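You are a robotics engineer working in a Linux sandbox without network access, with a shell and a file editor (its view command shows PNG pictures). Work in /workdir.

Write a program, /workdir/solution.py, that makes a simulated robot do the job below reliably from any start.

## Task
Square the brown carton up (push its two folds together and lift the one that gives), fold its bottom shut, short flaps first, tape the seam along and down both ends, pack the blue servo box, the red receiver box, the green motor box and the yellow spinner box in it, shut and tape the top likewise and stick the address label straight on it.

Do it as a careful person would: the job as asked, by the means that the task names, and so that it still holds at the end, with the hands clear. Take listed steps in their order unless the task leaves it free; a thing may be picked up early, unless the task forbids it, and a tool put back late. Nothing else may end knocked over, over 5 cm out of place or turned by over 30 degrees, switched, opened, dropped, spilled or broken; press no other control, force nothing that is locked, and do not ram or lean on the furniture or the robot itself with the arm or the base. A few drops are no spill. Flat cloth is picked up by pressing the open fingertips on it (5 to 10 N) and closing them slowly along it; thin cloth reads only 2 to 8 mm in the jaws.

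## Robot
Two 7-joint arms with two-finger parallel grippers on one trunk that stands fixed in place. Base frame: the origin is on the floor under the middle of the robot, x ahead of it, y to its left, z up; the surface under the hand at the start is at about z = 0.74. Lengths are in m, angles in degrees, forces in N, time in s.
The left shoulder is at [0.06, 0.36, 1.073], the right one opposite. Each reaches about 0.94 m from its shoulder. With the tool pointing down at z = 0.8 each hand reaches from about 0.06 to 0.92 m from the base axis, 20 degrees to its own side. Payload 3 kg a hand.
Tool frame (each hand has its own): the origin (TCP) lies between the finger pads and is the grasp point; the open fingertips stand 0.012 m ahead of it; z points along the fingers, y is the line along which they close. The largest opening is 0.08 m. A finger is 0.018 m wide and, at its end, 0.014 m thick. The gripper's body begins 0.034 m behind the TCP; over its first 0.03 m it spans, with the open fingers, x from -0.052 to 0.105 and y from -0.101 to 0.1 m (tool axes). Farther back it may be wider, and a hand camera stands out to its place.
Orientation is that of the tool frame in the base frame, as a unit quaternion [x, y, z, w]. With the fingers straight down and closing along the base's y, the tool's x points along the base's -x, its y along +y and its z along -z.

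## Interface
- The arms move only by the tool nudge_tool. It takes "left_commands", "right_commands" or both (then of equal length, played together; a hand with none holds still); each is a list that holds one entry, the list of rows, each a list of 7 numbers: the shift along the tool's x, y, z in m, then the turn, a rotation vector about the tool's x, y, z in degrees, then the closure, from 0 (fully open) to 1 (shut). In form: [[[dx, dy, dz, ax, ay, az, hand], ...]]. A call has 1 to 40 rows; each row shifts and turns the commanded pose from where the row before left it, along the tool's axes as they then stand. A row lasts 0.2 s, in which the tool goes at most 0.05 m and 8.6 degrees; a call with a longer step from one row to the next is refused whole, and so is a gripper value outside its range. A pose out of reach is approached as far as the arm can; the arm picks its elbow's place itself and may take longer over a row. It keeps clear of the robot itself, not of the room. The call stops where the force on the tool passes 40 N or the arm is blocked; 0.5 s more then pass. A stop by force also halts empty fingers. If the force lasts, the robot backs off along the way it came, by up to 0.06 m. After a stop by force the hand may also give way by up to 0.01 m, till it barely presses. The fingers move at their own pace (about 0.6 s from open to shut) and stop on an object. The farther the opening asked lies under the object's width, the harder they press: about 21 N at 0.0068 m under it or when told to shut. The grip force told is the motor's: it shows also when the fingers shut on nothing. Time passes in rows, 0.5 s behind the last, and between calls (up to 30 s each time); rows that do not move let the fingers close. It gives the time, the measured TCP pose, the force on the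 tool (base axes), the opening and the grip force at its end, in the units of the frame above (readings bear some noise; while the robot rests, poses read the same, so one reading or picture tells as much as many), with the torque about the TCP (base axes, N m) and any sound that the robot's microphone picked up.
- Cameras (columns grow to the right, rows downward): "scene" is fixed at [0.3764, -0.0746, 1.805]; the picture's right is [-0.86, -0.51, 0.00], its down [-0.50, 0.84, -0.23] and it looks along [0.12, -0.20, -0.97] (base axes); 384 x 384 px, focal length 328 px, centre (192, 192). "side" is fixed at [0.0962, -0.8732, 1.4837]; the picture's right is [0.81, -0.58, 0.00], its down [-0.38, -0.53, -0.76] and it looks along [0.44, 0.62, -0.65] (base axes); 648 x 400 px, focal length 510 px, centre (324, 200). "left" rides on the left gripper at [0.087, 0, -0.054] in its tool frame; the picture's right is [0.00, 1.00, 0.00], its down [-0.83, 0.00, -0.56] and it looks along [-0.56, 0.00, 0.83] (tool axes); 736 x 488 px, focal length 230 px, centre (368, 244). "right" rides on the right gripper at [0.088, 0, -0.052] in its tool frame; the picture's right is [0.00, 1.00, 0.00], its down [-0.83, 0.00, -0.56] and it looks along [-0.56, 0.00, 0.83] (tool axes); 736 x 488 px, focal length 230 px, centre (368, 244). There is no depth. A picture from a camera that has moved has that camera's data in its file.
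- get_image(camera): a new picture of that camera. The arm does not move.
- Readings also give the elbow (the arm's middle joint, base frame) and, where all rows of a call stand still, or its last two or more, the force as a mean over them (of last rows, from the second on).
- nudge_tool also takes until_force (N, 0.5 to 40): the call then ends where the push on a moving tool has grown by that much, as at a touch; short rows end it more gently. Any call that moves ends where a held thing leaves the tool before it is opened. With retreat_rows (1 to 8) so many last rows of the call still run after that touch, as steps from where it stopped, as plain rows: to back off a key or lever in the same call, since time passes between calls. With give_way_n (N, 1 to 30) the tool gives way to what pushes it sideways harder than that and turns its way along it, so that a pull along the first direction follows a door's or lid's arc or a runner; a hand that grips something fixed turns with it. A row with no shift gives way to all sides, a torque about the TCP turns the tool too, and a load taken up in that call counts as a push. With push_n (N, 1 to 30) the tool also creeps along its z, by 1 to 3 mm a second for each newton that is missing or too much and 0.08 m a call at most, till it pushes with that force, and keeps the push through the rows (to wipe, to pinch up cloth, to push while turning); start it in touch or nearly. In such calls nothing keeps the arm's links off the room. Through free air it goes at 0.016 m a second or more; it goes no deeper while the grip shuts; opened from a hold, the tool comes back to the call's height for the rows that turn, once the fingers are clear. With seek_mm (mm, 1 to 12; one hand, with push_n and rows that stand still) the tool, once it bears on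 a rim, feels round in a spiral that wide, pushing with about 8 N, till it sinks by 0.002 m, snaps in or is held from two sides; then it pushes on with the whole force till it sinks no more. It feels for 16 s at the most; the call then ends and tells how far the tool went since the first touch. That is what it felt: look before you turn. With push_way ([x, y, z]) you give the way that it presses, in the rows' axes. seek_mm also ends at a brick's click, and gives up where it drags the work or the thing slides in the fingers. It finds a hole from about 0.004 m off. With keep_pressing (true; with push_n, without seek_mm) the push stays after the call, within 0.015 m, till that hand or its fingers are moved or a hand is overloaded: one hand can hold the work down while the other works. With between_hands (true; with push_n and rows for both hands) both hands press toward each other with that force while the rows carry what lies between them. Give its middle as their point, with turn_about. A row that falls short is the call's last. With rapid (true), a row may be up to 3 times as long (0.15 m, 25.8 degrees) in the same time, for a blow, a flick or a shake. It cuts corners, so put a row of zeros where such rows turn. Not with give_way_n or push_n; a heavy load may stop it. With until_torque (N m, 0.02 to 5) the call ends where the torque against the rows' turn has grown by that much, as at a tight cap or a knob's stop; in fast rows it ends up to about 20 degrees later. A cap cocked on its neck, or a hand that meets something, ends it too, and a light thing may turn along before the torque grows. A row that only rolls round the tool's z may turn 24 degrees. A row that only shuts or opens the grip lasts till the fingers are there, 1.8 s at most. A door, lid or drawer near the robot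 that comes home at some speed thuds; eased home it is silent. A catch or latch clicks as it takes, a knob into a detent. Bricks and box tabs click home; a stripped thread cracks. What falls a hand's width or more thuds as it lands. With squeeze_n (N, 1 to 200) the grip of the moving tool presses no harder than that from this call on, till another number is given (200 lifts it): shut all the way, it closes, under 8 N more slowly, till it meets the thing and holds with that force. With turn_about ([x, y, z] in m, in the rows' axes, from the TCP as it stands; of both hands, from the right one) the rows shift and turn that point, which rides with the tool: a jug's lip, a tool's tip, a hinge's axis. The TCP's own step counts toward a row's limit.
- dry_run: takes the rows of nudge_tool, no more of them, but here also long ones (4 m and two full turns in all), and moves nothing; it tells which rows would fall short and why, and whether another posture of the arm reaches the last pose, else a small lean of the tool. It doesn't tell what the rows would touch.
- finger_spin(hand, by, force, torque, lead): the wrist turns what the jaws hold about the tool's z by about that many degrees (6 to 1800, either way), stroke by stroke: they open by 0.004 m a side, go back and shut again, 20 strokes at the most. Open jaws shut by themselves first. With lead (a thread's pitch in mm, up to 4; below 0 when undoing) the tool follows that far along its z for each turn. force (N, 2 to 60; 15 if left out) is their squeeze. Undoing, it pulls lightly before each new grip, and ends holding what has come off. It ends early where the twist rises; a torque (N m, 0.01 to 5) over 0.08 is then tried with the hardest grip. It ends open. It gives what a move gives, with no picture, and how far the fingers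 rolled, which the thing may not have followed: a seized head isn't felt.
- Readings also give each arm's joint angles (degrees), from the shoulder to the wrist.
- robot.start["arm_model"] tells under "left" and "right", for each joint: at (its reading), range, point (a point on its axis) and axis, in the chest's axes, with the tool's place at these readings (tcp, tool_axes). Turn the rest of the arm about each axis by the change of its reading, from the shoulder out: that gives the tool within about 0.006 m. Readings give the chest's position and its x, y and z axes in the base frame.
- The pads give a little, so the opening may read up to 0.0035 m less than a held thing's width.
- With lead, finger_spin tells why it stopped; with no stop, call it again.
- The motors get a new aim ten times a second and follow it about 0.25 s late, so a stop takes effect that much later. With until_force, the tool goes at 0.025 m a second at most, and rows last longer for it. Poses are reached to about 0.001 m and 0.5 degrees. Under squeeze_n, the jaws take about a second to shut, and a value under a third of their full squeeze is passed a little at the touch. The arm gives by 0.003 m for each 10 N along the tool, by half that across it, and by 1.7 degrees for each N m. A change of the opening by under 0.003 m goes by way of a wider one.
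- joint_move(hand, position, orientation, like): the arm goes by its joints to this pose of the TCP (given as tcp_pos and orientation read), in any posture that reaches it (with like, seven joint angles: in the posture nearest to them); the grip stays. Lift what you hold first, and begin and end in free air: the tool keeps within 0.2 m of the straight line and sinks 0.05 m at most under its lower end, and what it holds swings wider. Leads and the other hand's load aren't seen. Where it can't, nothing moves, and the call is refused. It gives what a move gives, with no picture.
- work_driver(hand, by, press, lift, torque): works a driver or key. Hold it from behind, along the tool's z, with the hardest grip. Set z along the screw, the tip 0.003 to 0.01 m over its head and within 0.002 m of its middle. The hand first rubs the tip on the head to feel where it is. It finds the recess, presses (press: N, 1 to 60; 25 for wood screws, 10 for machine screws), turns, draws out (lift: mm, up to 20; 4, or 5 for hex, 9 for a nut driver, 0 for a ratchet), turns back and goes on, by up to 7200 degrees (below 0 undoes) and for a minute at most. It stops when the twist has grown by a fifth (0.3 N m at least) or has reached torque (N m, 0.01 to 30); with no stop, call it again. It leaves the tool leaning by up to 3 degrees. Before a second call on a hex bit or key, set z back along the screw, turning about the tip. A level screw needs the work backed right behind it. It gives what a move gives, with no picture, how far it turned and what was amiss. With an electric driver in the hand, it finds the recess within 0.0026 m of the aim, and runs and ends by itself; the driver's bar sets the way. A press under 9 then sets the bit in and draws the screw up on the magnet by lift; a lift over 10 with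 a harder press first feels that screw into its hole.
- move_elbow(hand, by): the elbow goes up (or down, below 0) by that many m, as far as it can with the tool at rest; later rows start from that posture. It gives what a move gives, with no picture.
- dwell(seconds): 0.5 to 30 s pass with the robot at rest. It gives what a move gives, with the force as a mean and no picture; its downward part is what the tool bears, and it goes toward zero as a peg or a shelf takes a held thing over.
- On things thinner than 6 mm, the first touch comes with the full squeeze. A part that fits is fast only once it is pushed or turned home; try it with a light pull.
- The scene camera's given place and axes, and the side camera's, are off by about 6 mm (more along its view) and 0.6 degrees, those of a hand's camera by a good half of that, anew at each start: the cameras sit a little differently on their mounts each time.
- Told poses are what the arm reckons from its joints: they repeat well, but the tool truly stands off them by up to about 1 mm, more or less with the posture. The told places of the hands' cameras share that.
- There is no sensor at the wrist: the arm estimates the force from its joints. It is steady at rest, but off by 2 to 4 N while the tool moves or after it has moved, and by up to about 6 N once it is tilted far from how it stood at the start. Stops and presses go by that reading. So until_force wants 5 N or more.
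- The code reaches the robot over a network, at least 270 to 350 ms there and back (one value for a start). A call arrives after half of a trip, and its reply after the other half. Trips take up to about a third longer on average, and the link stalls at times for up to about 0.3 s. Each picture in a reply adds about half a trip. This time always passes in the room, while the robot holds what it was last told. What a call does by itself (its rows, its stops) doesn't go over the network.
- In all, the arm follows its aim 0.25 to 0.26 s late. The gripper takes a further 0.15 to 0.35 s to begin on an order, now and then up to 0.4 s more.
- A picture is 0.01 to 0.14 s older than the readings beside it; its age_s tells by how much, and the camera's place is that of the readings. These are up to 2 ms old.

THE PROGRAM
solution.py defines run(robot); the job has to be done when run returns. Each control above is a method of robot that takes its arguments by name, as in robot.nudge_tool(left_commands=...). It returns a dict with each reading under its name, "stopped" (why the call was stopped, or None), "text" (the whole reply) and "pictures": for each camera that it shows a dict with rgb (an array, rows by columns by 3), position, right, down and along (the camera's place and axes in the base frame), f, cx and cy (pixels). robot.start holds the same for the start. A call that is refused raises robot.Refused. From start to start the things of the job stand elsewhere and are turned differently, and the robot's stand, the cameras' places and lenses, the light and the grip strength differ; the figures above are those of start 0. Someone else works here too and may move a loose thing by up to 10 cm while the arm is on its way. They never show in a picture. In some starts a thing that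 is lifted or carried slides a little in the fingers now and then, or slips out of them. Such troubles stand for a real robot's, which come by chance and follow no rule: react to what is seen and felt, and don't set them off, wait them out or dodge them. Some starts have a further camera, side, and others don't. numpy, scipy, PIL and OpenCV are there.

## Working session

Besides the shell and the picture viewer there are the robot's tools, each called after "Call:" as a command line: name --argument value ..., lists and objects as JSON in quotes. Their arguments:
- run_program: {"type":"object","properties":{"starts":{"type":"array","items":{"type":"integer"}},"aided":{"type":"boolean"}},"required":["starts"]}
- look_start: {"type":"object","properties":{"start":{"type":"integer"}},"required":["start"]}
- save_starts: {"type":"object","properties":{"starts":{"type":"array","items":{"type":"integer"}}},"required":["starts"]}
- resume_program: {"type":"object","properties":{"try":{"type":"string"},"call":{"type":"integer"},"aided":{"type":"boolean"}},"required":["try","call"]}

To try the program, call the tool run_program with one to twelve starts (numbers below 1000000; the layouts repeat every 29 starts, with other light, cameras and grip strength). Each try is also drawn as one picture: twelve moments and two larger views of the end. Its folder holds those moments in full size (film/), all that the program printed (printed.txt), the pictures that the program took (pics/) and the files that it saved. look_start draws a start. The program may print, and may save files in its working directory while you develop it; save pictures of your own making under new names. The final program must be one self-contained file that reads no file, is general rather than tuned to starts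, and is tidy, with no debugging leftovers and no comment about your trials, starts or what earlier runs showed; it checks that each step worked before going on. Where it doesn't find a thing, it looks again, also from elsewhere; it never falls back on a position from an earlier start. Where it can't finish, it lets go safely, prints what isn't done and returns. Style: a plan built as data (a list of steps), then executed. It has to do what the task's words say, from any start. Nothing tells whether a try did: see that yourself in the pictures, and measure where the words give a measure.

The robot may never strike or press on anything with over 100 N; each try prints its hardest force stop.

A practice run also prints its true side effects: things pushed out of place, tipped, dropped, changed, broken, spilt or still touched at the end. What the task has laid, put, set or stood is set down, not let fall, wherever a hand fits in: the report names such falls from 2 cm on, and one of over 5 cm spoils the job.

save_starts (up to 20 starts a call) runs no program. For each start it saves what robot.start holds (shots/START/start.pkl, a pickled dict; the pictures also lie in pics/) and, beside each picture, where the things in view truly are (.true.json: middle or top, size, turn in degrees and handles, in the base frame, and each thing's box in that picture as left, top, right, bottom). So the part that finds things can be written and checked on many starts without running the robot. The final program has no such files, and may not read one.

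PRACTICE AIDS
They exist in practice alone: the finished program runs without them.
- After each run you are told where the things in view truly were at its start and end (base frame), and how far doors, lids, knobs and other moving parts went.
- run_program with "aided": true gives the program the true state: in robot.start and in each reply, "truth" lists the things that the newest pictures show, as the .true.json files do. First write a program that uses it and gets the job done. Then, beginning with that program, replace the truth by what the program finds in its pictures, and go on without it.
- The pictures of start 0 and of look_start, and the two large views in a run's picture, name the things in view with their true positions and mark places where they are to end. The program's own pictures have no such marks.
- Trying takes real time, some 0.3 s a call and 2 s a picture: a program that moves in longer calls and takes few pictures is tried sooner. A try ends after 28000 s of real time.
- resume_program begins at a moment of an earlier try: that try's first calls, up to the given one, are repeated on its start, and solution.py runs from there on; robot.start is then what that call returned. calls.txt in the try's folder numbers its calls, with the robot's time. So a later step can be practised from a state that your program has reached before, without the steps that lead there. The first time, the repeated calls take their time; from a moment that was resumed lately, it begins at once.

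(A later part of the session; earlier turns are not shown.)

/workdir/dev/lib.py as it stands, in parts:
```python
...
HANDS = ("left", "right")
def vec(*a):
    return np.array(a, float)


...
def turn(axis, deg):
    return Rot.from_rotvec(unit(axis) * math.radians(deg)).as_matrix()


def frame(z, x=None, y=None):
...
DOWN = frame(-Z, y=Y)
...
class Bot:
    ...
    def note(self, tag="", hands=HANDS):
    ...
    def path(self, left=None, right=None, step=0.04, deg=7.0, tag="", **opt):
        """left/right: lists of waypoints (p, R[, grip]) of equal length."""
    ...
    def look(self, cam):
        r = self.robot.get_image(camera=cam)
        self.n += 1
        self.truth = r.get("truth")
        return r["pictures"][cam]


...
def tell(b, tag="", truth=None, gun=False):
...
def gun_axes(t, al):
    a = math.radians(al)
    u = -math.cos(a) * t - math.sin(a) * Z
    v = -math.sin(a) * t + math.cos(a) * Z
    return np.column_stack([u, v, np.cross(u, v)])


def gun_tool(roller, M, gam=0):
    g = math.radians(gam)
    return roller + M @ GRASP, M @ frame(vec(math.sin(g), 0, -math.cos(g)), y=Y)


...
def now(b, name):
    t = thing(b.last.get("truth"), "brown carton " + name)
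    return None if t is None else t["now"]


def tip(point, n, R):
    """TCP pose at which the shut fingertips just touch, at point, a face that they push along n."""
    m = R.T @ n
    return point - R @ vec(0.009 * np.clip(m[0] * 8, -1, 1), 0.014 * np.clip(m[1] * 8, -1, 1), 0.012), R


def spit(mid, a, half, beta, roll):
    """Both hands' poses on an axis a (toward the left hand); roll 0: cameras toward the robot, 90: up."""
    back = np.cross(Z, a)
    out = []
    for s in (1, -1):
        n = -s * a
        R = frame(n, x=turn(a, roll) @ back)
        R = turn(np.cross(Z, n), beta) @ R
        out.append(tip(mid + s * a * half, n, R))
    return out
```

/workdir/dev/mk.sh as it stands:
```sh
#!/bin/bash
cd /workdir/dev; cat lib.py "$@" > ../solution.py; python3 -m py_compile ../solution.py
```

```bash
cd /workdir; tail -1 runs/018_start10/calls.txt; python3 - <<'EOF'
s=open('/workdir/dev/lib.py').read()
a=s.index('def tip(point'); b=s.index('def spit(')
s=s[:a]+'''def tip(point, n, R):
    """TCP pose at which the shut fingertips just touch, at point, a face that they push along n."""
    m = np.abs(R.T @ n)
    return point - 0.012 * R[:, 2] - n * (0.008 * m[0] + 0.014 * m[1]), R


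'''+s[b:]
s+='''

def both(b, seq, g=None, **k):
    ok = b.path(left=[tuple(s[0]) + (g,) for s in seq], right=[tuple(s[1]) + (g,) for s in seq], **k)
    tell(b)
    return ok


def joints(b):
    print("    qL", b.last["left_joint angles"], "qR", b.last["right_joint angles"])
'''
open('/workdir/dev/lib.py','w').write(s)
EOF
cat > dev/e8.py <<'EOF'

def run(robot):
    b = Bot(robot); tell(b)
    c=vec(0.5525,-0.314,0.866); a=Y
    def press(phi,r,tilt=18,up=0.0):
        out=[]
        for s in (1,-1):
            n=-s*a
            hinge=c+s*a*0.1065+Z*0.047
            R=turn(np.cross(Z,n),-tilt)@frame(-Z,x=-X)
            f=math.radians(phi); d=Z*math.cos(f)+n*math.sin(f); o=Z*math.sin(f)-n*math.cos(f)
            w=R[:,1]*np.sign(R[:,1]@n)
            P=hinge+d*r+o*0.002+Z*up
            # lowest fingertip edge toward the flap
            edges=[0.012*R[:,2]+w*k for k in (0.04,0.054)]
            e=min(edges,key=lambda e:e@o)
            out.append((P-(0.012*R[:,2]+w*0.047)-o*((e-(0.012*R[:,2]+w*0.047))@o),R))
        return out
    both(b,[[(b.cmd[h][0]+Z*0.05+Y*s*0.04,b.cmd[h][1]) for h,s in zip(HANDS,(1,-1))],press(-25,0.06)],g=0); joints(b)
    b.look('side')
    both(b,[press(p,0.06-0.02*max(p,0)/90) for p in range(-20,91,10)]); joints(b)
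    b.look('side')
    both(b,[press(p,0.04) for p in range(95,126,5)])
    both(b,[press(p,0.04) for p in range(130,141,5)]); joints(b)
    b.look('side')
    both(b,[press(p,0.04) for p in range(135,59,-5)]+[press(60,0.04,up=0.1)])
    b.look('side'); tell(b,'',b.truth)
EOF
dev/mk.sh e8.py
```

```text
38 76.2 s get_image
```

Call:
resume_program --try "018_start10" --call 41 --aided true

```text
refused: call: 1 to 38 in that try
```

Call:
resume_program --try "018_start10" --call 38 --aided true

```text
start 10: the program ran to its end; ended at 95 s after 9 calls; force stops 0; side effects: none; picture: runs/019_start10/film.png
truly, at the start (base frame, m): brown carton middle [0.538, -0.269, 0.742], turned -90.0 degrees; blue servo box middle [0.733, -0.023, 0.754], turned -156.0 degrees; brown carton inside top [0.494, -0.269, 0.818], turned -90.0 degrees; red receiver box middle [0.469, -0.076, 0.752], turned -161.0 degrees; green motor box middle [0.393, -0.022, 0.76], turned -1.0 degrees; yellow spinner box middle [0.595, -0.012, 0.758], turned 171.0 degrees; address label middle [0.743, -0.144, 0.815], turned -90.0 degrees; brown carton back bottom flap middle [0.449, -0.419, 0.751], turned to 0.0 degrees (shut 90.0, open 0.0); brown carton back wall middle [0.538, -0.419, 0.751], turned to 178.0 degrees (shut 90.0, open 0.0); brown carton back top flap middle [0.627, -0.419, 0.751], turned to 0.0 degrees (shut 90.0, open 0.0); grey sock middle [0.705, 0.126, 0.771], its own corners (two of the hem, then the upper outer ends) [[0.659, 0.146, 0.743], [0.695, 0.106, 0.754], [0.713, 0.134, 0.741], [0.73, 0.181, 0.742]], the middle of its top edge [0.713, 0.139, 0.83], 22% lying open; red tape gun middle [0.582, -0.66, 0.769], turned 10.0 degrees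; grey sock middle [0.561, 0.13, 0.769], its own corners (two of the hem, then the upper outer ends) [[0.535, 0.095, 0.745], [0.59, 0.147, 0.749], [0.548, 0.166, 0.75], [0.593, 0.171, 0.75]], the middle of its top edge [0.559, 0.091, 0.775], 21% lying open; brown carton front bottom flap middle [0.449, -0.269, 0.742], turned to 0.0 degrees (shut 90.0, open 0.0); brown carton left bottom flap middle [0.453, -0.239, 0.748], turned to 0.0 degrees (shut 90.0, open 0.0); brown carton left wall middle [0.538, -0.239, 0.748], turned to 2.0 degrees (shut 90.0, open 0.0)
truly, at the end (base frame, m): brown carton middle [0.476, -0.313, 0.866], turned -90.0 degrees; blue servo box middle [0.733, -0.023, 0.754], turned -156.0 degrees; brown carton inside top [0.553, -0.313, 0.911], turned -90.0 degrees; red receiver box middle [0.469, -0.076, 0.752], turned -161.0 degrees; green motor box middle [0.393, -0.022, 0.76], turned -1.0 degrees; yellow spinner box middle [0.595, -0.012, 0.758], turned 171.0 degrees; address label middle [0.743, -0.144, 0.815], turned -90.0 degrees; brown carton left bottom flap middle [0.553, -0.243, 0.925], turned to 72.5 degrees (shut 90.0, open 0.0); brown carton right bottom flap middle [0.553, -0.384, 0.925], turned to 72.8 degrees (shut 90.0, open 0.0); brown carton front bottom flap middle [0.476, -0.313, 0.955], turned to 0.1 degrees (shut 90.0, open 0.0); brown carton back bottom flap middle [0.63, -0.314, 0.955], turned to 0.0 degrees (shut 90.0, open 0.0); brown carton left wall middle [0.553, -0.207, 0.866], turned to 89.6 degrees (shut 90.0, open 0.0); brown carton right wall middle [0.553, -0.421, 0.866], turned to 89.6 degrees (shut 90.0, open 0.0); brown carton back wall middle [0.63, -0.314, 0.866], turned to 90.4 degrees (shut 90.0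, open 0.0); brown carton left top flap middle [0.553, -0.207, 0.782], turned to 0.0 degrees (shut 90.0, open 0.0); brown carton right top flap middle [0.553, -0.421, 0.782], turned to -0.0 degrees (shut 90.0, open 0.0)
truly, parts that move: brown carton back bottom flap turns from 90 (shut) to 0 (open) degrees: 0 at the start, 0 to 0 on the way, 0 at the end; brown carton back wall turns from 90 (shut) to 0 (open) degrees: 178 at the start, 90.2 to 178 on the way, 90.4 at the end; brown carton back top flap turns from 90 (shut) to 0 (open) degrees: 0 at the start, 0 to 0.5 on the way, 0.2 at the end; brown carton front bottom flap turns from 90 (shut) to 0 (open) degrees: 0 at the start, 0 to 0.1 on the way, 0.1 at the end; brown carton left bottom flap turns from 90 (shut) to 0 (open) degrees: 0 at the start, 0 to 134.6 on the way, 72.5 at the end; brown carton left wall turns from 90 (shut) to 0 (open) degrees: 2 at the start, 2 to 89.8 on the way, 89.6 at the end; brown carton right wall turns from 90 (shut) to 0 (open) degrees: 88.5 at the start, 88.5 to 89.8 on the way, 89.6 at the end; brown carton right bottom flap turns from 90 (shut) to 0 (open) degrees: -0 at the start, -0 to 135 on the way, 72.8 at the end
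   T : C[0.476, -0.313, 0.866] y-90 t90 Bt=0 Bw=90 Lb=0 Lt=0 Lw=90 Rb=-0 Rt=-0 Rw=90 
[1] t81 |L 554,-125,960 e1,0,-1 F-2,-2,-1 w79.6 |R 553,-501,961 e0,1,0 F0,1,-1 w80.0
   T : C[0.476, -0.313, 0.866] y-90 t90 Bb=0 Bw=90 Fb=0 Lb=0 Lt=0 Lw=90 Rb=-0 Rt=-0 Rw=90 
    qL [12.8, 30.4, 33.1, 103.2, -3.6, 38.8, 43.1] qR [-14.8, 5.9, -5.9, 127.8, 21.2, 54.8, -34.5]
[3] t84 |L 553,-200,917 e1,-1,3 F-4,-2,8 w80.0 |R 553,-428,918 e0,1,4 F3,4,7 w80.0
   T : C[0.476, -0.313, 0.866] y-90 t90 Bb=0 Bw=90 Fb=0 Lb=84 Lt=0 Lw=90 Rb=83 Rt=-0 Rw=90 
    qL [22.2, 42.7, 30.0, 90.1, -9.8, 38.4, 49.9] qR [-10.4, 7.3, -1.7, 133.9, 25.6, 45.7, -31.3]
[5] t87 |L 553,-197,896 e1,-1,3 F-2,-3,6 w80.0 |R 553,-431,897 e0,1,4 F1,2,6 w80.0
   T : C[0.476, -0.313, 0.866] y-90 t90 Bb=0 Bw=90 Fb=0 Lb=119 Lt=0 Lw=90 Rb=118 Rt=-0 Rw=90 
[6] t89 |L 553,-192,888 e1,-1,3 F-2,-2,6 w80.0 |R 553,-436,888 e0,1,3 F-0,3,6 w80.0
   T : C[0.476, -0.313, 0.866] y-90 t90 Bb=0 Bw=90 Fb=0 Lb=134 Lt=0 Lw=90 Rb=135 Rt=-0 Rw=90 
    qL [22.1, 44.4, 29.0, 91.8, -10.4, 35.2, 49.5] qR [-11.0, 11.2, -1.6, 133.8, 27.2, 42.5, -34.1]
[8] t94 |L 553,-191,1032 e1,1,-1 F-2,-1,-0 w79.6 |R 553,-436,1034 e0,-0,1 F1,1,-0 w80.0
   T : C[0.476, -0.313, 0.866] y-90 t90 Bb=0 Bw=90 Fb=0 Lb=72 Lt=0 Lw=90 Rb=73 Rt=-0 Rw=90 
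   T : C[0.476, -0.313, 0.866] y-90 t90 Bb=0 Bw=90 Fb=0 Lb=72 Lt=0 Lw=90 Rb=73 Rt=-0 Rw=90
```

```bash
cd /workdir; tail -1 runs/019_start10/calls.txt; cat > dev/e9.py <<'EOF'

def run(robot):
    b = Bot(robot); tell(b)
    c=vec(0.553,-0.314,0.866); c2=vec(0.57,-0.30,0.866)
    R=frame(-Z,x=-Y); P=c+vec(-0.0768,0,0.108)
    b.path(left=[(vec(0.5,0.05,1.08),DOWN)])
    b.path(right=[(P+Z*0.06,R,0.6),(P,R,0.6),(P,R,1)],step=0.03); tell(b)
    b.path(right=[(P+Z*0.015,R)],step=0.005); tell(b)
    seq=[(c+(c2-c)*k+turn(Z,-90*k)@(P-c)+Z*0.015,turn(Z,-90*k)@R) for k in np.linspace(0,1,16)[1:]]
    p,R=seq[-1]
    b.path(right=seq+[(p-Z*0.008,R),(p-Z*0.015,R)]); tell(b)
    b.path(right=[(None,None,0.6),(p+Z*0.06,R,0.6)]); tell(b)
    c=c2; a=Y
    def press(phi,r,tilt=30,up=0.0):
        out=[]
        for s in (1,-1):
            n=-s*a
            hinge=c+s*a*0.0765+Z*0.0505
            R=turn(np.cross(Z,n),-tilt)@frame(-Z,x=-n)
            f=math.radians(phi); d=Z*math.cos(f)+n*math.sin(f); o=Z*math.sin(f)-n*math.cos(f)
            out.append(tip(hinge+d*r+o*0.002+Z*up,-o,R))
        return out
    both(b,[press(-25,0.06,up=0.06),press(-25,0.06)],g=1); joints(b)
    both(b,[press(p,0.06-0.02*max(p,0)/90) for p in range(-20,41,5)]); joints(b)
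    b.look('side')
    both(b,[press(p,0.06-0.02*max(p,0)/90) for p in range(45,71,5)]); joints(b)
    both(b,[press(p,0.04) for p in range(75,101,5)]); joints(b)
    b.look('side')
    both(b,[press(p,0.04) for p in range(95,19,-5)]+[press(10,0.06,up=0.06)])
    b.look('side'); tell(b,'',b.truth)
EOF
dev/mk.sh e9.py
```

```text
47 94.5 s get_image
```

Call:
resume_program --try "019_start10" --call 47 --aided true

```text
start 10: the program ran to its end; ended at 124 s after 13 calls; force stops 4, the hardest at 54 N; side effects: parcel back bottom is still touched; parcel front bottom is still touched; picture: runs/020_start10/film.png
truly, at the start (base frame, m): brown carton middle [0.538, -0.269, 0.742], turned -90.0 degrees; blue servo box middle [0.733, -0.023, 0.754], turned -156.0 degrees; brown carton inside top [0.494, -0.269, 0.818], turned -90.0 degrees; red receiver box middle [0.469, -0.076, 0.752], turned -161.0 degrees; green motor box middle [0.393, -0.022, 0.76], turned -1.0 degrees; yellow spinner box middle [0.595, -0.012, 0.758], turned 171.0 degrees; address label middle [0.743, -0.144, 0.815], turned -90.0 degrees; brown carton back bottom flap middle [0.449, -0.419, 0.751], turned to 0.0 degrees (shut 90.0, open 0.0); brown carton back wall middle [0.538, -0.419, 0.751], turned to 178.0 degrees (shut 90.0, open 0.0); brown carton back top flap middle [0.627, -0.419, 0.751], turned to 0.0 degrees (shut 90.0, open 0.0); grey sock middle [0.705, 0.126, 0.771], its own corners (two of the hem, then the upper outer ends) [[0.659, 0.146, 0.743], [0.695, 0.106, 0.754], [0.713, 0.134, 0.741], [0.73, 0.181, 0.742]], the middle of its top edge [0.713, 0.139, 0.83], 22% lying open; red tape gun middle [0.582, -0.66, 0.769], turned 10.0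 degrees; grey sock middle [0.561, 0.13, 0.769], its own corners (two of the hem, then the upper outer ends) [[0.535, 0.095, 0.745], [0.59, 0.147, 0.749], [0.548, 0.166, 0.75], [0.593, 0.171, 0.75]], the middle of its top edge [0.559, 0.091, 0.775], 21% lying open; brown carton front bottom flap middle [0.449, -0.269, 0.742], turned to 0.0 degrees (shut 90.0, open 0.0); brown carton left bottom flap middle [0.453, -0.239, 0.748], turned to 0.0 degrees (shut 90.0, open 0.0); brown carton left wall middle [0.538, -0.239, 0.748], turned to 2.0 degrees (shut 90.0, open 0.0)
truly, at the end (base frame, m): brown carton middle [0.586, -0.232, 0.866], turned 179.0 degrees; blue servo box middle [0.733, -0.023, 0.754], turned -156.0 degrees; brown carton inside top [0.585, -0.309, 0.911], turned 179.0 degrees; red receiver box middle [0.469, -0.076, 0.752], turned -161.0 degrees; green motor box middle [0.393, -0.022, 0.76], turned -1.0 degrees; yellow spinner box middle [0.595, -0.012, 0.758], turned 171.0 degrees; address label middle [0.743, -0.144, 0.815], turned -90.0 degrees; brown carton front bottom flap middle [0.586, -0.238, 0.955], turned to 9.0 degrees (shut 90.0, open 0.0); brown carton back bottom flap middle [0.583, -0.38, 0.955], turned to 9.0 degrees (shut 90.0, open 0.0); brown carton back wall middle [0.583, -0.386, 0.866], turned to 90.1 degrees (shut 90.0, open 0.0); brown carton right bottom flap middle [0.514, -0.307, 0.924], turned to 72.9 degrees (shut 90.0, open 0.0); brown carton left bottom flap middle [0.655, -0.31, 0.925], turned to 72.7 degrees (shut 90.0, open 0.0); brown carton right wall middle [0.478, -0.306, 0.866], turned to 89.9 degrees (shut 90.0, open 0.0); brown carton left wall middle [0.691, -0.311, 0.866], turned to 89.9 degrees (shut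 90.0, open 0.0); brown carton front top flap middle [0.586, -0.232, 0.778], turned to -0.2 degrees (shut 90.0, open 0.0); brown carton back top flap middle [0.583, -0.385, 0.778], turned to 1.2 degrees (shut 90.0, open 0.0)
truly, parts that move: brown carton back bottom flap turns from 90 (shut) to 0 (open) degrees: 0 at the start, 0 to 9.3 on the way, 9 at the end; brown carton back wall turns from 90 (shut) to 0 (open) degrees: 178 at the start, 90.1 to 178 on the way, 90.1 at the end; brown carton back top flap turns from 90 (shut) to 0 (open) degrees: 0 at the start, -0.2 to 1.3 on the way, 1.2 at the end; brown carton front bottom flap turns from 90 (shut) to 0 (open) degrees: 0 at the start, -2 to 9.2 on the way, 9 at the end; brown carton left bottom flap turns from 90 (shut) to 0 (open) degrees: 0 at the start, 0 to 134.6 on the way, 72.7 at the end; brown carton left wall turns from 90 (shut) to 0 (open) degrees: 2 at the start, 2 to 89.9 on the way, 89.9 at the end; brown carton right wall turns from 90 (shut) to 0 (open) degrees: 89.7 at the start, 87.4 to 89.9 on the way, 89.9 at the end; brown carton left top flap turns from 90 (shut) to 0 (open) degrees: 0 at the start, 0 to 0 on the way, 0 at the end
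0 t90 Bb=0 Bw=90 Fb=0 Lb=72 Lt=0 Lw=90 Rb=73 Rt=-0 Rw=90 
[1] t98 |L 499,50,1079 e-1,-0,-1 F-1,-1,0 w79.6
[2] t103 |R 476,-313,974 e0,1,0 F0,2,1 w3.2
   T : C[0.476, -0.313, 0.866] y-90 t90 Bb=0 Bw=90 Fb=0 Ft=1 Lb=72 Lt=0 Lw=90 Rb=73 Rw=90 
[3] t104 |R 476,-314,989 e0,1,0 F0,1,-3 w3.0
   T : C[0.473, -0.314, 0.881] y-90 t93 Bb=0 Bw=91 Fb=-2 Ft=1 Lb=72 Lt=0 Lw=89 Rb=73 Rw=89 
[4] t108 |R 570,-223,974 e0,1,0 F0,1,2 w3.0
   T : C[0.571, -0.222, 0.867] y180 t90 Bb=0 Bw=93 Fb=0 Ft=1 Lb=72 Lt=0 Lw=87 Rb=73 Rw=87 
[5] t110 |R 570,-222,1049 e0,1,0 F0,0,-0 w32.1
   T : C[0.57, -0.223, 0.866] y180 t90 Bb=0 Bw=93 Fb=0 Ft=1 Lb=72 Lt=0 Lw=87 Rb=73 Rw=87 
[6] t115 |L 569,-184,977 e-1,-1,0 F-2,-2,-0 w0.0 |R 570,-416,976 e-0,1,-1 F1,0,1 w0.0
   T : C[0.57, -0.223, 0.866] y180 t90 Bb=0 Bt=1 Bw=93 Fb=0 Ft=1 Lb=72 Lw=87 Rb=73 Rw=87 
    qL [8.1, 39.8, 42.9, 96.0, -6.0, 32.5, -46.3] qR [-6.9, 5.8, -8.1, 126.5, 34.5, 61.2, -125.5]
[7] t118 |L 575,-220,985 e5,26,16 F-5,4,1 w0.6 |R 573,-385,986 e3,-32,17 F2,-5,2 w0.0 STOP stopped in row 11 (left hand): the force on the tool passed its limit at 48 N (the readings are from after the
   T : C[0.575, -0.226, 0.866] y177 t90 Bb=9 Bt=1 Bw=90 Fb=9 Ft=-1 Lb=73 Lw=90 Rb=73 Rw=90 
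    qL [14.4, 43.5, 40.1, 86.7, -7.9, 36.8, -43.2] qR [-4.9, 3.5, -6.3, 128.4, 35.1, 58.4, -121.3]
[9] t120 |L 579,-220,983 e9,38,38 F-2,3,-2 w0.2 |R 575,-385,986 e5,-43,41 F3,-2,3 w0.0 STOP stopped in row 3 (left hand): the force on the tool passed its limit at 47 N (the readings are from after the 
   T : C[0.578, -0.226, 0.867] y177 t90 Bb=9 Bt=-0 Bw=90 Fb=9 Ft=-1 Lb=73 Lw=90 Rb=73 Rw=90 
    qL [14.6, 44.2, 39.8, 86.0, -8.0, 36.8, -43.2] qR [-4.9, 3.4, -6.1, 128.6, 35.5, 57.3, -121.4]
[10] t121 |L 582,-223,980 e12,35,53 F-1,5,-2 w0.0 |R 575,-389,984 e5,-47,57 F-0,-5,5 w6.1 STOP stopped in row 2 (right hand): the force on the tool passed its limit at 44 N (the readings are from after the
   T : C[0.58, -0.228, 0.869] y179 t91 Bb=9 Bt=0 Bw=90 Fb=9 Ft=-0 Lb=73 Lw=90 Rb=73 Rw=90 
    qL [15.2, 44.9, 39.4, 85.3, -8.3, 36.4, -43.2] qR [-5.0, 3.6, -6.2, 128.9, 35.5, 56.5, -121.7]
[12] t123 |L 585,-224,975 e15,-4,-72 F-4,4,1 w14.1 |R 577,-392,979 e7,-12,-68 F0,-4,3 w0.2 STOP stopped in row 2 (left hand): the force on the tool passed its limit at 54 N (the readings are from after the 
   T : C[0.579, -0.231, 0.866] y-179 t90 Bb=9 Bt=1 Bw=90 Fb=9 Ft=-0 Lb=73 Lw=90 Rb=73 Rw=90 
   T : C[0.586, -0.232, 0.866] y179 t90 Bb=9 Bt=1 Bw=90 Fb=9 Ft=-0 Lb=73 Lw=90 Rb=73 Rw=90
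```

```bash
cd /workdir; sed -n '40,47p' runs/019_start10/calls.txt; cat > dev/e8b.py <<'EOF'

def run(robot):
    b = Bot(robot); tell(b)
    c=vec(0.5525,-0.314,0.866); a=Y
    def press(phi,r,tilt=18,up=0.0):
        out=[]
        for s in (1,-1):
            n=-s*a
            hinge=c+s*a*0.1065+Z*0.047
            R=turn(np.cross(Z,n),-tilt)@frame(-Z,x=-X)
            f=math.radians(phi); d=Z*math.cos(f)+n*math.sin(f); o=Z*math.sin(f)-n*math.cos(f)
            w=R[:,1]*np.sign(R[:,1]@n)
            P=hinge+d*r+o*0.002+Z*up
            edges=[0.012*R[:,2]+w*k for k in (0.04,0.054)]
            e=min(edges,key=lambda e:e@o)
            out.append((P-(0.012*R[:,2]+w*0.047)-o*((e-(0.012*R[:,2]+w*0.047))@o),R))
        return out
    def ang(): print('    ==',now(b,'left bottom flap'),now(b,'right bottom flap'))
    def cycle(top,hold,back=5):
        both(b,[press(p,0.04) for p in range(70,top+1,5)]); ang()
        while hold>0:
            b.last=robot.dwell(seconds=min(hold,30)); hold-=30
        b.note(); ang()
        both(b,[press(p,0.04) for p in np.arange(top,64,-back)]); ang()
    cycle(140,0); cycle(140,10); cycle(140,60); cycle(155,2); cycle(140,0,2)
EOF
dev/mk.sh e8b.py
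```

```text
40 81.0 s get_image
41 84.5 s nudge_tool
42 84.8 s get_image
43 87.2 s nudge_tool
44 88.7 s nudge_tool
45 89.2 s get_image
46 94.0 s nudge_tool
47 94.5 s get_image
```

Call:
resume_program --try "019_start10" --call 42 --aided true

```text
start 10: the program ran to its end; ended at 206 s after 14 calls; force stops 0; side effects: none; picture: runs/021_start10/film.png
truly, at the start (base frame, m): brown carton middle [0.538, -0.269, 0.742], turned -90.0 degrees; blue servo box middle [0.733, -0.023, 0.754], turned -156.0 degrees; brown carton inside top [0.494, -0.269, 0.818], turned -90.0 degrees; red receiver box middle [0.469, -0.076, 0.752], turned -161.0 degrees; green motor box middle [0.393, -0.022, 0.76], turned -1.0 degrees; yellow spinner box middle [0.595, -0.012, 0.758], turned 171.0 degrees; address label middle [0.743, -0.144, 0.815], turned -90.0 degrees; brown carton back bottom flap middle [0.449, -0.419, 0.751], turned to 0.0 degrees (shut 90.0, open 0.0); brown carton back wall middle [0.538, -0.419, 0.751], turned to 178.0 degrees (shut 90.0, open 0.0); brown carton back top flap middle [0.627, -0.419, 0.751], turned to 0.0 degrees (shut 90.0, open 0.0); grey sock middle [0.705, 0.126, 0.771], its own corners (two of the hem, then the upper outer ends) [[0.659, 0.146, 0.743], [0.695, 0.106, 0.754], [0.713, 0.134, 0.741], [0.73, 0.181, 0.742]], the middle of its top edge [0.713, 0.139, 0.83], 22% lying open; red tape gun middle [0.582, -0.66, 0.769], turned 10.0 degrees; grey sock middle [0.561, 0.13, 0.769], its own corners (two of the hem, then the upper outer ends) [[0.535, 0.095, 0.745], [0.59, 0.147, 0.749], [0.548, 0.166, 0.75], [0.593, 0.171, 0.75]], the middle of its top edge [0.559, 0.091, 0.775], 21% lying open;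 brown carton front bottom flap middle [0.449, -0.269, 0.742], turned to 0.0 degrees (shut 90.0, open 0.0); brown carton left bottom flap middle [0.453, -0.239, 0.748], turned to 0.0 degrees (shut 90.0, open 0.0); brown carton left wall middle [0.538, -0.239, 0.748], turned to 2.0 degrees (shut 90.0, open 0.0)
truly, at the end (base frame, m): brown carton middle [0.476, -0.313, 0.866], turned -90.0 degrees; blue servo box middle [0.733, -0.023, 0.754], turned -156.0 degrees; brown carton inside top [0.553, -0.313, 0.911], turned -90.0 degrees; red receiver box middle [0.469, -0.076, 0.752], turned -161.0 degrees; green motor box middle [0.393, -0.022, 0.76], turned -1.0 degrees; yellow spinner box middle [0.595, -0.012, 0.758], turned 171.0 degrees; address label middle [0.743, -0.144, 0.815], turned -90.0 degrees; brown carton left bottom flap middle [0.552, -0.245, 0.911], turned to 93.7 degrees (shut 90.0, open 0.0); brown carton right bottom flap middle [0.553, -0.382, 0.911], turned to 93.1 degrees (shut 90.0, open 0.0); brown carton left wall middle [0.553, -0.207, 0.866], turned to 89.3 degrees (shut 90.0, open 0.0); brown carton right wall middle [0.553, -0.42, 0.866], turned to 89.3 degrees (shut 90.0, open 0.0); brown carton left top flap middle [0.553, -0.207, 0.782], turned to -0.0 degrees (shut 90.0, open 0.0); brown carton front bottom flap middle [0.476, -0.313, 0.955], turned to 0.1 degrees (shut 90.0, open 0.0); brown carton back bottom flap middle [0.63, -0.314, 0.955], turned to 0.0 degrees (shut 90.0, open 0.0); brown carton right top flap middle [0.553, -0.42, 0.782], turned to -0.0 degrees (shut 90.0, open 0.0); brown carton back wall middle [0.63, -0.314, 0.866], turned to 90.7 degrees (shut 90.0, open 0.0)
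truly, parts that move: brown carton back bottom flap turns from 90 (shut) to 0 (open) degrees: 0 at the start, 0 to 0 on the way, 0 at the end; brown carton back wall turns from 90 (shut) to 0 (open) degrees: 178 at the start, 90.2 to 178 on the way, 90.7 at the end; brown carton back top flap turns from 90 (shut) to 0 (open) degrees: 0 at the start, 0 to 0.2 on the way, 0.2 at the end; brown carton front bottom flap turns from 90 (shut) to 0 (open) degrees: 0 at the start, 0 to 0.1 on the way, 0.1 at the end; brown carton left bottom flap turns from 90 (shut) to 0 (open) degrees: 0 at the start, 0 to 157 on the way, 93.7 at the end; brown carton left wall turns from 90 (shut) to 0 (open) degrees: 2 at the start, 2 to 89.8 on the way, 89.3 at the end; brown carton right wall turns from 90 (shut) to 0 (open) degrees: 89.7 at the start, 89 to 89.8 on the way, 89.3 at the end; brown carton left top flap turns from 90 (shut) to 0 (open) degrees: 0 at the start, 0 to 0 on the way, -0 at the end
e1,1,-1 F-2,-3,6 w80.0 |R 552,-436,884 e-0,0,-0 F-0,3,5 w80.0
   T : C[0.476, -0.313, 0.866] y-90 t90 Bb=0 Bw=90 Fb=0 Lb=141 Lt=0 Lw=90 Rb=140 Rt=-0 Rw=90 
    == 140.6 139.7
[1] t89 |L 553,-191,883 e1,1,-1 F-2,-3,6 w80.0 |R 552,-436,884 e-0,0,-0 F-0,3,5 w80.0
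    == 140.6 139.7
[2] t93 |L 553,-193,925 e0,1,-4 F-3,-1,-1 w79.6 |R 552,-434,927 e-1,-0,-3 F0,1,-1 w80.0
   T : C[0.476, -0.313, 0.866] y-90 t90 Bb=0 Bw=90 Fb=0 Lb=75 Lt=0 Lw=90 Rb=74 Rt=-0 Rw=90 
    == 75.1 74.4
[3] t97 |L 553,-191,883 e0,1,-2 F-3,-5,6 w80.0 |R 552,-437,884 e-1,-0,-1 F1,4,5 w80.0
   T : C[0.476, -0.313, 0.866] y-90 t90 Bb=0 Bw=90 Fb=0 Lb=142 Lt=0 Lw=90 Rb=140 Rt=-0 Rw=90 
    == 141.6 140.5
[3] t108 |L 553,-190,883 e0,1,-2 F-3,-4,6 w80.0 |R 552,-437,883 e-1,-0,-2 F2,3,5 w80.0
    == 142.1 141.3
[4] t112 |L 553,-193,926 e0,1,-4 F-1,-1,-1 w79.6 |R 552,-434,927 e-0,-0,-3 F1,1,-1 w80.0
   T : C[0.476, -0.313, 0.866] y-90 t90 Bb=0 Bw=91 Fb=0 Lb=86 Lt=0 Lw=89 Rb=85 Rt=-0 Rw=89 
    == 86.0 85.4
[5] t116 |L 552,-190,882 e-0,1,-2 F-3,-3,5 w80.0 |R 552,-437,883 e-1,-0,-2 F-0,3,5 w80.0
   T : C[0.476, -0.313, 0.866] y-90 t90 Bb=0 Bw=91 Fb=0 Lb=143 Lt=0 Lw=89 Rb=142 Rt=-0 Rw=89 
    == 142.8 141.6
[5] t177 |L 552,-190,882 e-0,1,-2 F-2,-3,4 w80.0 |R 552,-437,883 e-1,-0,-2 F1,3,4 w80.0
    == 142.8 141.6
[6] t181 |L 552,-192,926 e-0,2,-4 F-2,-0,0 w79.6 |R 552,-435,927 e-0,-1,-2 F1,0,-0 w80.0
   T : C[0.476, -0.313, 0.866] y-90 t90 Bb=0 Bw=91 Fb=0 Lb=87 Lt=0 Lw=89 Rb=86 Rt=-0 Rw=89 
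    == 86.6 85.8
[7] t186 |L 552,-183,875 e-1,1,-3 F-1,-3,4 w80.0 |R 552,-444,875 e-1,0,-2 F1,4,3 w80.0
   T : C[0.475, -0.313, 0.866] y-90 t90 Bb=0 Bw=91 Fb=0 Lb=157 Lt=0 Lw=89 Rb=156 Rt=-0 Rw=89 
    == 156.9 156.0
[7] t189 |L 552,-183,874 e-1,1,-3 F-2,-3,4 w80.0 |R 552,-444,875 e-1,-0,-2 F2,4,3 w80.0
    == 157.0 156.1
[8] t193 |L 553,-193,925 e0,1,-4 F-3,-2,-1 w79.6 |R 552,-434,927 e-0,-1,-2 F2,2,-1 w80.0
   T : C[0.475, -0.313, 0.866] y-90 t90 Bb=0 Bw=91 Fb=0 Lb=94 Lt=-0 Lw=89 Rb=93 Rt=-0 Rw=89 
    == 93.8 93.1
[9] t197 |L 553,-189,882 e0,2,-3 F-2,-2,4 w80.0 |R 552,-438,883 e-1,-1,-2 F1,3,4 w80.0
   T : C[0.476, -0.313, 0.866] y-90 t90 Bb=0 Bw=91 Fb=0 Lb=144 Lt=-0 Lw=89 Rb=143 Rt=-0 Rw=89 
    == 143.9 143.1
[9] t197 |L 553,-189,882 e0,2,-3 F-2,-2,4 w80.0 |R 552,-438,883 e-1,-1,-2 F1,3,4 w80.0
    == 143.9 143.1
[10] t206 |L 553,-193,925 e0,2,-3 F-2,-1,-1 w79.6 |R 552,-434,927 e-0,-1,-2 F0,1,-1 w80.0
   T : C[0.476, -0.313, 0.866] y-90 t90 Bb=0 Bw=91 Fb=0 Lb=94 Lt=-0 Lw=89 Rb=93 Rt=-0 Rw=89 
    == 93.7 93.1
```

```bash
cd /workdir; tail -1 runs/021_start10/calls.txt; python3 - <<'EOF'
s=open('/workdir/dev/e9.py').read()
s=s.replace("    b.path(left=[(vec(0.5,0.05,1.08),DOWN)])\n","    b.path(left=[(b.cmd['left'][0]+Z*0.12,None)],right=[(b.cmd['right'][0]+Z*0.12,None)])\n    b.path(left=[(vec(0.5,0.05,1.08),DOWN)])\n")
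a=s.index("    both(b,[press(p,0.06-0.02*max(p,0)/90) for p in range(-20,41,5)])")
s=s[:a]+'''    if not both(b,[press(p,0.06-0.02*max(p,0)/90) for p in range(-20,61,5)]): return
    if not both(b,[press(p,0.045) for p in range(65,96,5)]): return
    b.last=robot.dwell(seconds=6); b.look('side')
    both(b,[press(p,0.045) for p in range(90,39,-5)]+[press(30,0.06,up=0.06)])
    b.look('side'); tell(b,'',b.truth)
    # hold
    top=c[2]+0.0505+0.002
    Rh=turn(Z,-40)@turn(Y,-30)@DOWN
    Ph=vec(c[0]-0.06,c[1],top)
    def hold(up): return tip(Ph+Z*up,-Z,Rh)+(0.45,)
    M=turn(Z,10); roller=vec(0.582,-0.66,0.769)+M@vec(0.1415,-0.0505,0)
    p,R=gun_tool(roller,M)
    b.path(right=[(vec(0.5,-0.6,1.0),R,0.3)])
    b.path(left=[hold(0.08)]); b.path(left=[hold(0.01),hold(-0.003)],step=0.008); tell(b); joints(b)
    b.path(right=[(p+Z*0.08,R,0.3),(p,R,0.3),(p,R,1)],step=0.025)
    b.path(right=[(p+Z*0.03,R,1)],step=0.006)
    b.path(right=[(p+Z*0.25,R,1)],step=0.03); joints(b)
    b.look('side'); tell(b,'',b.truth,1)
'''
open('/workdir/dev/e9.py','w').write(s)
EOF
dev/mk.sh e9.py
```

```text
56 205.8 s nudge_tool
```

Call:
resume_program --try "021_start10" --call 56 --aided true

```text
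start 10: the program ran to its end; ended at 264 s after 20 calls; force stops 0; side effects: parcel back bottom is still touched; parcel front bottom is still touched; parcel gun is still touched; picture: runs/022_start10/film.png
truly, at the start (base frame, m): brown carton middle [0.538, -0.269, 0.742], turned -90.0 degrees; blue servo box middle [0.733, -0.023, 0.754], turned -156.0 degrees; brown carton inside top [0.494, -0.269, 0.818], turned -90.0 degrees; red receiver box middle [0.469, -0.076, 0.752], turned -161.0 degrees; green motor box middle [0.393, -0.022, 0.76], turned -1.0 degrees; yellow spinner box middle [0.595, -0.012, 0.758], turned 171.0 degrees; address label middle [0.743, -0.144, 0.815], turned -90.0 degrees; brown carton back bottom flap middle [0.449, -0.419, 0.751], turned to 0.0 degrees (shut 90.0, open 0.0); brown carton back wall middle [0.538, -0.419, 0.751], turned to 178.0 degrees (shut 90.0, open 0.0); brown carton back top flap middle [0.627, -0.419, 0.751], turned to 0.0 degrees (shut 90.0, open 0.0); grey sock middle [0.705, 0.126, 0.771], its own corners (two of the hem, then the upper outer ends) [[0.659, 0.146, 0.743], [0.695, 0.106, 0.754], [0.713, 0.134, 0.741], [0.73, 0.181, 0.742]], the middle of its top edge [0.713, 0.139, 0.83], 22% lying open; red tape gun middle [0.582, -0.66, 0.769], turned 10.0 degrees; grey sock middle [0.561, 0.13, 0.769], its own corners (two of the hem, then the upper outer ends) [[0.535, 0.095, 0.745], [0.59, 0.147, 0.749], [0.548, 0.166, 0.75], [0.593, 0.171, 0.75]], the middle of its top edge [0.559, 0.091, 0.775], 21% lying open; brown carton front bottom flap middle [0.449, -0.269, 0.742], turned to 0.0 degrees (shut 90.0, open 0.0); brown carton left bottom flap middle [0.453, -0.239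, 0.748], turned to 0.0 degrees (shut 90.0, open 0.0); brown carton left wall middle [0.538, -0.239, 0.748], turned to 2.0 degrees (shut 90.0, open 0.0)
truly, at the end (base frame, m): brown carton middle [0.569, -0.232, 0.866], turned -178.0 degrees; blue servo box middle [0.733, -0.023, 0.754], turned -156.0 degrees; brown carton inside top [0.571, -0.309, 0.911], turned -178.0 degrees; red receiver box middle [0.469, -0.076, 0.752], turned -161.0 degrees; green motor box middle [0.393, -0.022, 0.76], turned -1.0 degrees; yellow spinner box middle [0.595, -0.012, 0.758], turned 171.0 degrees; address label middle [0.743, -0.144, 0.815], turned -90.0 degrees; brown carton right bottom flap middle [0.499, -0.312, 0.911], turned to 93.0 degrees (shut 90.0, open 0.0); brown carton front bottom flap middle [0.57, -0.27, 0.917], turned to 90.4 degrees (shut 90.0, open 0.0); red tape gun middle [0.583, -0.661, 1.018], turned 10.0 degrees; brown carton back bottom flap middle [0.566, -0.347, 0.917], turned to 90.2 degrees (shut 90.0, open 0.0); brown carton right wall middle [0.461, -0.312, 0.866], turned to 87.4 degrees (shut 90.0, open 0.0); brown carton back wall middle [0.567, -0.386, 0.866], turned to 92.6 degrees (shut 90.0, open 0.0); brown carton left bottom flap middle [0.637, -0.305, 0.911], turned to 93.6 degrees (shut 90.0, open 0.0); brown carton right top flap middle [0.461, -0.311, 0.781], turned to -0.0 degrees (shut 90.0, open 0.0); brown carton front top flap middle [0.569, -0.233, 0.778], turned to 0.8 degrees (shut 90.0, open 0.0)
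truly, parts that move: brown carton back bottom flap turns from 90 (shut) to 0 (open) degrees: 0 at the start, 0 to 90.4 on the way, 90.2 at the end; brown carton back wall turns from 90 (shut) to 0 (open) degrees: 178 at the start, 90.2 to 178 on the way, 92.6 at the end; brown carton back top flap turns from 90 (shut) to 0 (open) degrees: 0 at the start, 0 to 1.1 on the way, 0.9 at the end; brown carton front bottom flap turns from 90 (shut) to 0 (open) degrees: 0 at the start, -2 to 90.4 on the way, 90.4 at the end; brown carton left bottom flap turns from 90 (shut) to 0 (open) degrees: 0 at the start, 0 to 157 on the way, 93.6 at the end; brown carton left wall turns from 90 (shut) to 0 (open) degrees: 2 at the start, 2 to 89.8 on the way, 87.4 at the end; brown carton right wall turns from 90 (shut) to 0 (open) degrees: 89.7 at the start, 87.4 to 89.8 on the way, 87.4 at the end; brown carton left top flap turns from 90 (shut) to 0 (open) degrees: 0 at the start, 0 to 0 on the way, -0 at the end
   T : C[0.476, -0.313, 0.866] y-90 t90 Bb=0 Bw=91 Fb=0 Lb=94 Lt=-0 Lw=89 Rb=93 Rt=-0 Rw=89 
[1] t207 |L 552,-193,1045 e-1,-0,-1 F-2,-2,-0 w79.6 |R 552,-434,1046 e-0,0,0 F1,0,0 w80.0
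[2] t210 |L 500,50,1080 e0,-0,0 F-1,-1,-0 w79.6
[3] t215 |R 476,-314,974 e-0,0,0 F1,1,-0 w3.0
   T : C[0.476, -0.313, 0.866] y-90 t90 Bb=0 Bw=91 Fb=0 Ft=1 Lb=94 Lw=89 Rb=93 Rt=-0 Rw=89 
[4] t216 |R 476,-314,989 e-0,-0,-0 F0,1,-3 w3.0
   T : C[0.474, -0.313, 0.881] y-90 t92 Bb=0 Bw=91 Fb=-2 Ft=1 Lb=94 Lw=89 Rb=93 Rt=-0 Rw=89 
[5] t220 |R 570,-223,974 e0,0,0 F1,0,2 w3.0
   T : C[0.572, -0.223, 0.867] y-180 t90 Bb=0 Bw=93 Fb=0 Ft=1 Lb=94 Lt=-0 Lw=87 Rb=93 Rw=87 
[6] t222 |R 570,-223,1048 e0,-0,-1 F1,1,-2 w32.1
   T : C[0.572, -0.224, 0.866] y180 t90 Bb=0 Bw=93 Fb=0 Ft=1 Lb=94 Lt=-0 Lw=87 Rb=93 Rw=87 
[7] t227 |L 570,-183,977 e0,-0,-0 F-3,-2,-1 w0.0 |R 571,-417,976 e1,0,-1 F1,1,0 w0.0
   T : C[0.572, -0.224, 0.866] y180 t90 Bb=0 Bt=1 Bw=93 Fb=0 Ft=1 Lb=94 Lw=87 Rb=93 Rw=87 
    qL [8.6, 39.4, 42.2, 96.1, -4.9, 32.5, -47.0] qR [-6.6, 5.9, -8.4, 126.6, 34.5, 60.9, -125.8]
[8] t231 |L 570,-258,956 e-0,-1,4 F-2,-1,8 w0.0 |R 571,-343,954 e1,0,2 F0,-0,8 w0.0
   T : C[0.572, -0.223, 0.866] y180 t90 Bb=58 Bt=1 Bw=93 Fb=58 Ft=1 Lb=94 Lw=87 Rb=93 Rw=87 
[9] t233 |L 570,-265,934 e0,-2,4 F-1,-3,8 w0.0 |R 571,-337,933 e1,0,4 F-1,4,10 w0.0
   T : C[0.572, -0.223, 0.866] y180 t90 Bb=90 Bt=1 Bw=93 Fb=90 Ft=1 Lb=94 Lw=87 Rb=93 Rw=87 
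[11] t244 |L 570,-243,1041 e-0,-1,-1 F-4,-3,0 w0.0 |R 570,-358,1041 e0,-1,-0 F2,0,0 w0.0
   T : C[0.572, -0.223, 0.866] y180 t90 Bb=53 Bt=1 Bw=92 Fb=53 Ft=1 Lb=94 Lw=88 Rb=93 Rw=88 
   T : C[0.572, -0.223, 0.866] y180 t90 Bb=53 Bt=1 Bw=92 Fb=53 Ft=1 Lb=94 Lw=88 Rb=93 Rw=88 
[13] t248 |R 500,-601,1000 e-0,-1,-0 F1,2,-1 w56.2
[14] t251 |L 506,-296,1012 e1,-0,-1 F-1,-0,-0 w44.3
[15] t254 |L 506,-296,934 e0,0,4 F-0,1,8 w44.1
   T : C[0.569, -0.232, 0.866] y-178 t90 Bb=90 Bw=93 Fb=90 Ft=1 Lb=94 Lw=87 Rb=93 Rt=-0 Rw=87 
    qL [52.3, 41.2, 4.0, 88.2, -25.9, 22.9, 35.8] qR [-18.2, -2.9, -10.4, 133.3, -0.7, 49.4, -38.2]
[16] t259 |R 540,-686,766 e-0,-1,0 F1,2,1 w21.9
[17] t261 |R 540,-686,795 e-0,-1,0 F0,1,-4 w21.9
[18] t264 |R 540,-686,1015 e0,-1,-0 F1,1,-4 w21.9
    qL [52.3, 41.2, 4.0, 88.3, -25.9, 23.0, 35.9] qR [-22.6, 9.0, -12.0, 115.8, 1.9, 55.5, -45.6]
   T : C[0.569, -0.232, 0.866] y-178 t90 Bb=90 Bw=93 Fb=90 Ft=1 Lb=94 Rb=93 Rt=-0 Rw=87 G[0.583, -0.661, 1.019] y10.0 t1
```

```bash
cd /workdir; tail -1 runs/022_start10/calls.txt; cat > dev/e10.py <<'EOF'

def run(robot):
    b = Bot(robot); tell(b)
    c=vec(0.568,-0.309,0.9187); t=turn(Z,2)@-X; H=0.1085; r=0.012
    def G(s,z,al): return gun_tool(c+t*s+Z*z,gun_axes(t,al))
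    def g(seq,**k):
        ok=b.path(right=[G(*s) for s in seq],**k); b.note('',['left']); tell(b); return ok
    def pics(): b.look('left'); b.look('side'); b.look('right')
    g([(-H-0.05,0.06,95),(-H-0.03,-0.055,95)],step=0.03,deg=5); joints(b)
    g([(-H-r-0.004,-0.055,95),(-H-r+0.002,-0.055,95)],step=0.003); pics()
    g([(-H-r+0.002,0,95)],step=0.006); pics()
    e=r-0.002
    g([(-H-e*math.cos(a),e*math.sin(a),95) for a in np.radians([22,45,67,90])]+[(-H+0.07,e-0.001,90)],step=0.006); pics()
    print(b.last['text'])
EOF
dev/mk.sh e10.py
```

```text
76 263.9 s get_image
```

Call:
resume_program --try "022_start10" --call 76 --aided true

```text
start 10: the program ran to its end; ended at 286 s after 13 calls; force stops 0; side effects: parcel back bottom is still touched; parcel front bottom is still touched; parcel gun is still touched; picture: runs/023_start10/film.png
truly, at the start (base frame, m): brown carton middle [0.538, -0.269, 0.742], turned -90.0 degrees; blue servo box middle [0.733, -0.023, 0.754], turned -156.0 degrees; brown carton inside top [0.494, -0.269, 0.818], turned -90.0 degrees; red receiver box middle [0.469, -0.076, 0.752], turned -161.0 degrees; green motor box middle [0.393, -0.022, 0.76], turned -1.0 degrees; yellow spinner box middle [0.595, -0.012, 0.758], turned 171.0 degrees; address label middle [0.743, -0.144, 0.815], turned -90.0 degrees; brown carton back bottom flap middle [0.449, -0.419, 0.751], turned to 0.0 degrees (shut 90.0, open 0.0); brown carton back wall middle [0.538, -0.419, 0.751], turned to 178.0 degrees (shut 90.0, open 0.0); brown carton back top flap middle [0.627, -0.419, 0.751], turned to 0.0 degrees (shut 90.0, open 0.0); grey sock middle [0.705, 0.126, 0.771], its own corners (two of the hem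, then the upper outer ends) [[0.659, 0.146, 0.743], [0.695, 0.106, 0.754], [0.713, 0.134, 0.741], [0.73, 0.181, 0.742]], the middle of its top edge [0.713, 0.139, 0.83], 22% lying open; red tape gun middle [0.582, -0.66, 0.769], turned 10.0 degrees; grey sock middle [0.561, 0.13, 0.769], its own corners (two of the hem, then the upper outer ends) [[0.535, 0.095, 0.745], [0.59, 0.147, 0.749], [0.548, 0.166, 0.75], [0.593, 0.171, 0.75]], the middle of its top edge [0.559, 0.091, 0.775], 21% lying open; brown carton front bottom flap middle [0.449, -0.269, 0.742], turned to 0.0 degrees (shut 90.0, open 0.0); brown carton left bottom flap middle [0.453, -0.239, 0.748], turned to 0.0 degrees (shut 90.0, open 0.0); brown carton left wall middle [0.538, -0.239, 0.748], turned to 2.0 degrees (shut 90.0, open 0.0)
truly, at the end (base frame, m): brown carton middle [0.569, -0.232, 0.866], turned -179.0 degrees; blue servo box middle [0.733, -0.023, 0.754], turned -156.0 degrees; brown carton inside top [0.571, -0.309, 0.911], turned -179.0 degrees; red receiver box middle [0.469, -0.076, 0.752], turned -161.0 degrees; green motor box middle [0.393, -0.022, 0.76], turned -1.0 degrees; yellow spinner box middle [0.595, -0.012, 0.758], turned 171.0 degrees; address label middle [0.743, -0.144, 0.815], turned -90.0 degrees; brown carton right bottom flap middle [0.499, -0.312, 0.911], turned to 92.9 degrees (shut 90.0, open 0.0); brown carton front bottom flap middle [0.57, -0.27, 0.917], turned to 90.4 degrees (shut 90.0, open 0.0); red tape gun middle [0.656, -0.305, 1.072], turned 103.0 degrees; brown carton back bottom flap middle [0.565, -0.348, 0.917], turned to 90.4 degrees (shut 90.0, open 0.0); brown carton right wall middle [0.461, -0.312, 0.866], turned to 87.4 degrees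 (shut 90.0, open 0.0); brown carton back wall middle [0.566, -0.386, 0.866], turned to 92.6 degrees (shut 90.0, open 0.0); brown carton left bottom flap middle [0.636, -0.306, 0.911], turned to 93.6 degrees (shut 90.0, open 0.0); brown carton right top flap middle [0.461, -0.312, 0.781], turned to -0.0 degrees (shut 90.0, open 0.0); brown carton front top flap middle [0.569, -0.233, 0.778], turned to 0.8 degrees (shut 90.0, open 0.0)
truly, parts that move: brown carton back bottom flap turns from 90 (shut) to 0 (open) degrees: 0 at the start, 0 to 90.4 on the way, 90.4 at the end; brown carton back wall turns from 90 (shut) to 0 (open) degrees: 178 at the start, 90.7 to 178 on the way, 92.6 at the end; brown carton back top flap turns from 90 (shut) to 0 (open) degrees: 0 at the start, 0 to 1.1 on the way, 0.9 at the end; brown carton front bottom flap turns from 90 (shut) to 0 (open) degrees: 0 at the start, -2 to 90.4 on the way, 90.4 at the end; brown carton left bottom flap turns from 90 (shut) to 0 (open) degrees: 0 at the start, 0 to 93.7 on the way, 93.6 at the end; brown carton left wall turns from 90 (shut) to 0 (open) degrees: 2 at the start, 2 to 89.3 on the way, 87.4 at the end; brown carton right bottom flap turns from 90 (shut) to 0 (open) degrees: 93.1 at the start, 92.9 to 93.1 on the way, 92.9 at the end; brown carton right wall turns from 90 (shut) to 0 (open) degrees: 89.3 at the start, 87.4 to 89.3 on the way, 87.4 at the end
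   T : C[0.569, -0.232, 0.866] y-178 t90 Bb=90 Bw=93 Fb=90 Ft=1 Lb=94 Rb=93 Rt=-0 Rw=87 
[1] t271 |R 756,-299,1048 e0,-1,1 F2,-0,-2 w21.9
[1] t271 |L 506,-296,934 e-0,-0,0 F-1,-2,7 w44.1
   T : C[0.569, -0.232, 0.866] y-178 t90 Bb=90 Bw=93 Fb=90 Ft=1 Lb=94 Rb=93 Rt=-0 Rw=87 
    qL [52.4, 41.3, 4.0, 88.2, -25.9, 23.0, 35.9] qR [-17.6, 45.0, 6.4, 78.6, 78.2, 100.3, 60.4]
[2] t273 |R 736,-299,1048 e1,-0,1 F4,1,-2 w21.9
[2] t273 |L 505,-296,934 e-0,-0,0 F-1,-1,7 w44.1
   T : C[0.569, -0.232, 0.866] y-179 t90 Bb=90 Bw=93 Fb=90 Ft=1 Lb=94 Rb=93 Rt=-0 Rw=87 
[6] t278 |R 735,-300,1103 e-1,-0,1 F2,1,-1 w21.9
[6] t278 |L 505,-296,934 e-0,-0,0 F-1,-1,8 w44.1
   T : C[0.569, -0.232, 0.866] y-179 t90 Bb=90 Bw=93 Fb=90 Ft=1 Lb=94 Rb=93 Rt=-0 Rw=87 
[10] t284 |R 639,-302,1118 e-0,0,3 F4,-0,7 w21.9 SND heard: rip, rip, rip
[10] t284 |L 505,-296,934 e-0,-0,-0 F-2,0,6 w44.3 SND heard: rip, rip, rip
   T : C[0.569, -0.232, 0.866] y-179 t90 Bb=90 Bw=93 Fb=90 Ft=1 Lb=94 Rb=93 Rt=-0 Rw=87 
clock: 283.9
left_tcp_pos: [0.5054, -0.296, 0.9336]
left_orientation: [0.332, 0.906, -0.09, 0.246]
left_contact_force: [-2.5, 0.0, 6.2]
left_ft_torque: [0.44, -0.24, 0.21]
left_width: 0.0443
left_grasp_force: 0.5
left_joint angles: [52.4, 41.3, 4.0, 88.2, -25.9, 23.1, 35.9]
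left_elbow: [0.2199, 0.142, 1.2562]
right_tcp_pos: [0.6392, -0.3025, 1.1177]
right_orientation: [0.492, 0.508, 0.492, -0.508]
right_contact_force: [4.2, -0.2, 7.2]
right_ft_torque: [-0.44, 0.34, 0.57]
right_width: 0.0219
right_grasp_force: 34.1
right_joint angles: [-21.7, 19.9, 6.1, 107.9, 77.3, 102.8, 51.3]
right_elbow: [0.2349, -0.42, 1.3419]
right joints allow a turn about the tool's z of: [60.0, -260.0]
chest position: [-0.0002, 0.0002, 1.0729]
chest axes: [[1.0, 0.0, 0.0002], [0.0, 1.0, -0.0002], [-0.0002, 0.0002, 1.0]]
heard: rip, rip, rip
stops so far: 2, the hardest at 47 N
```

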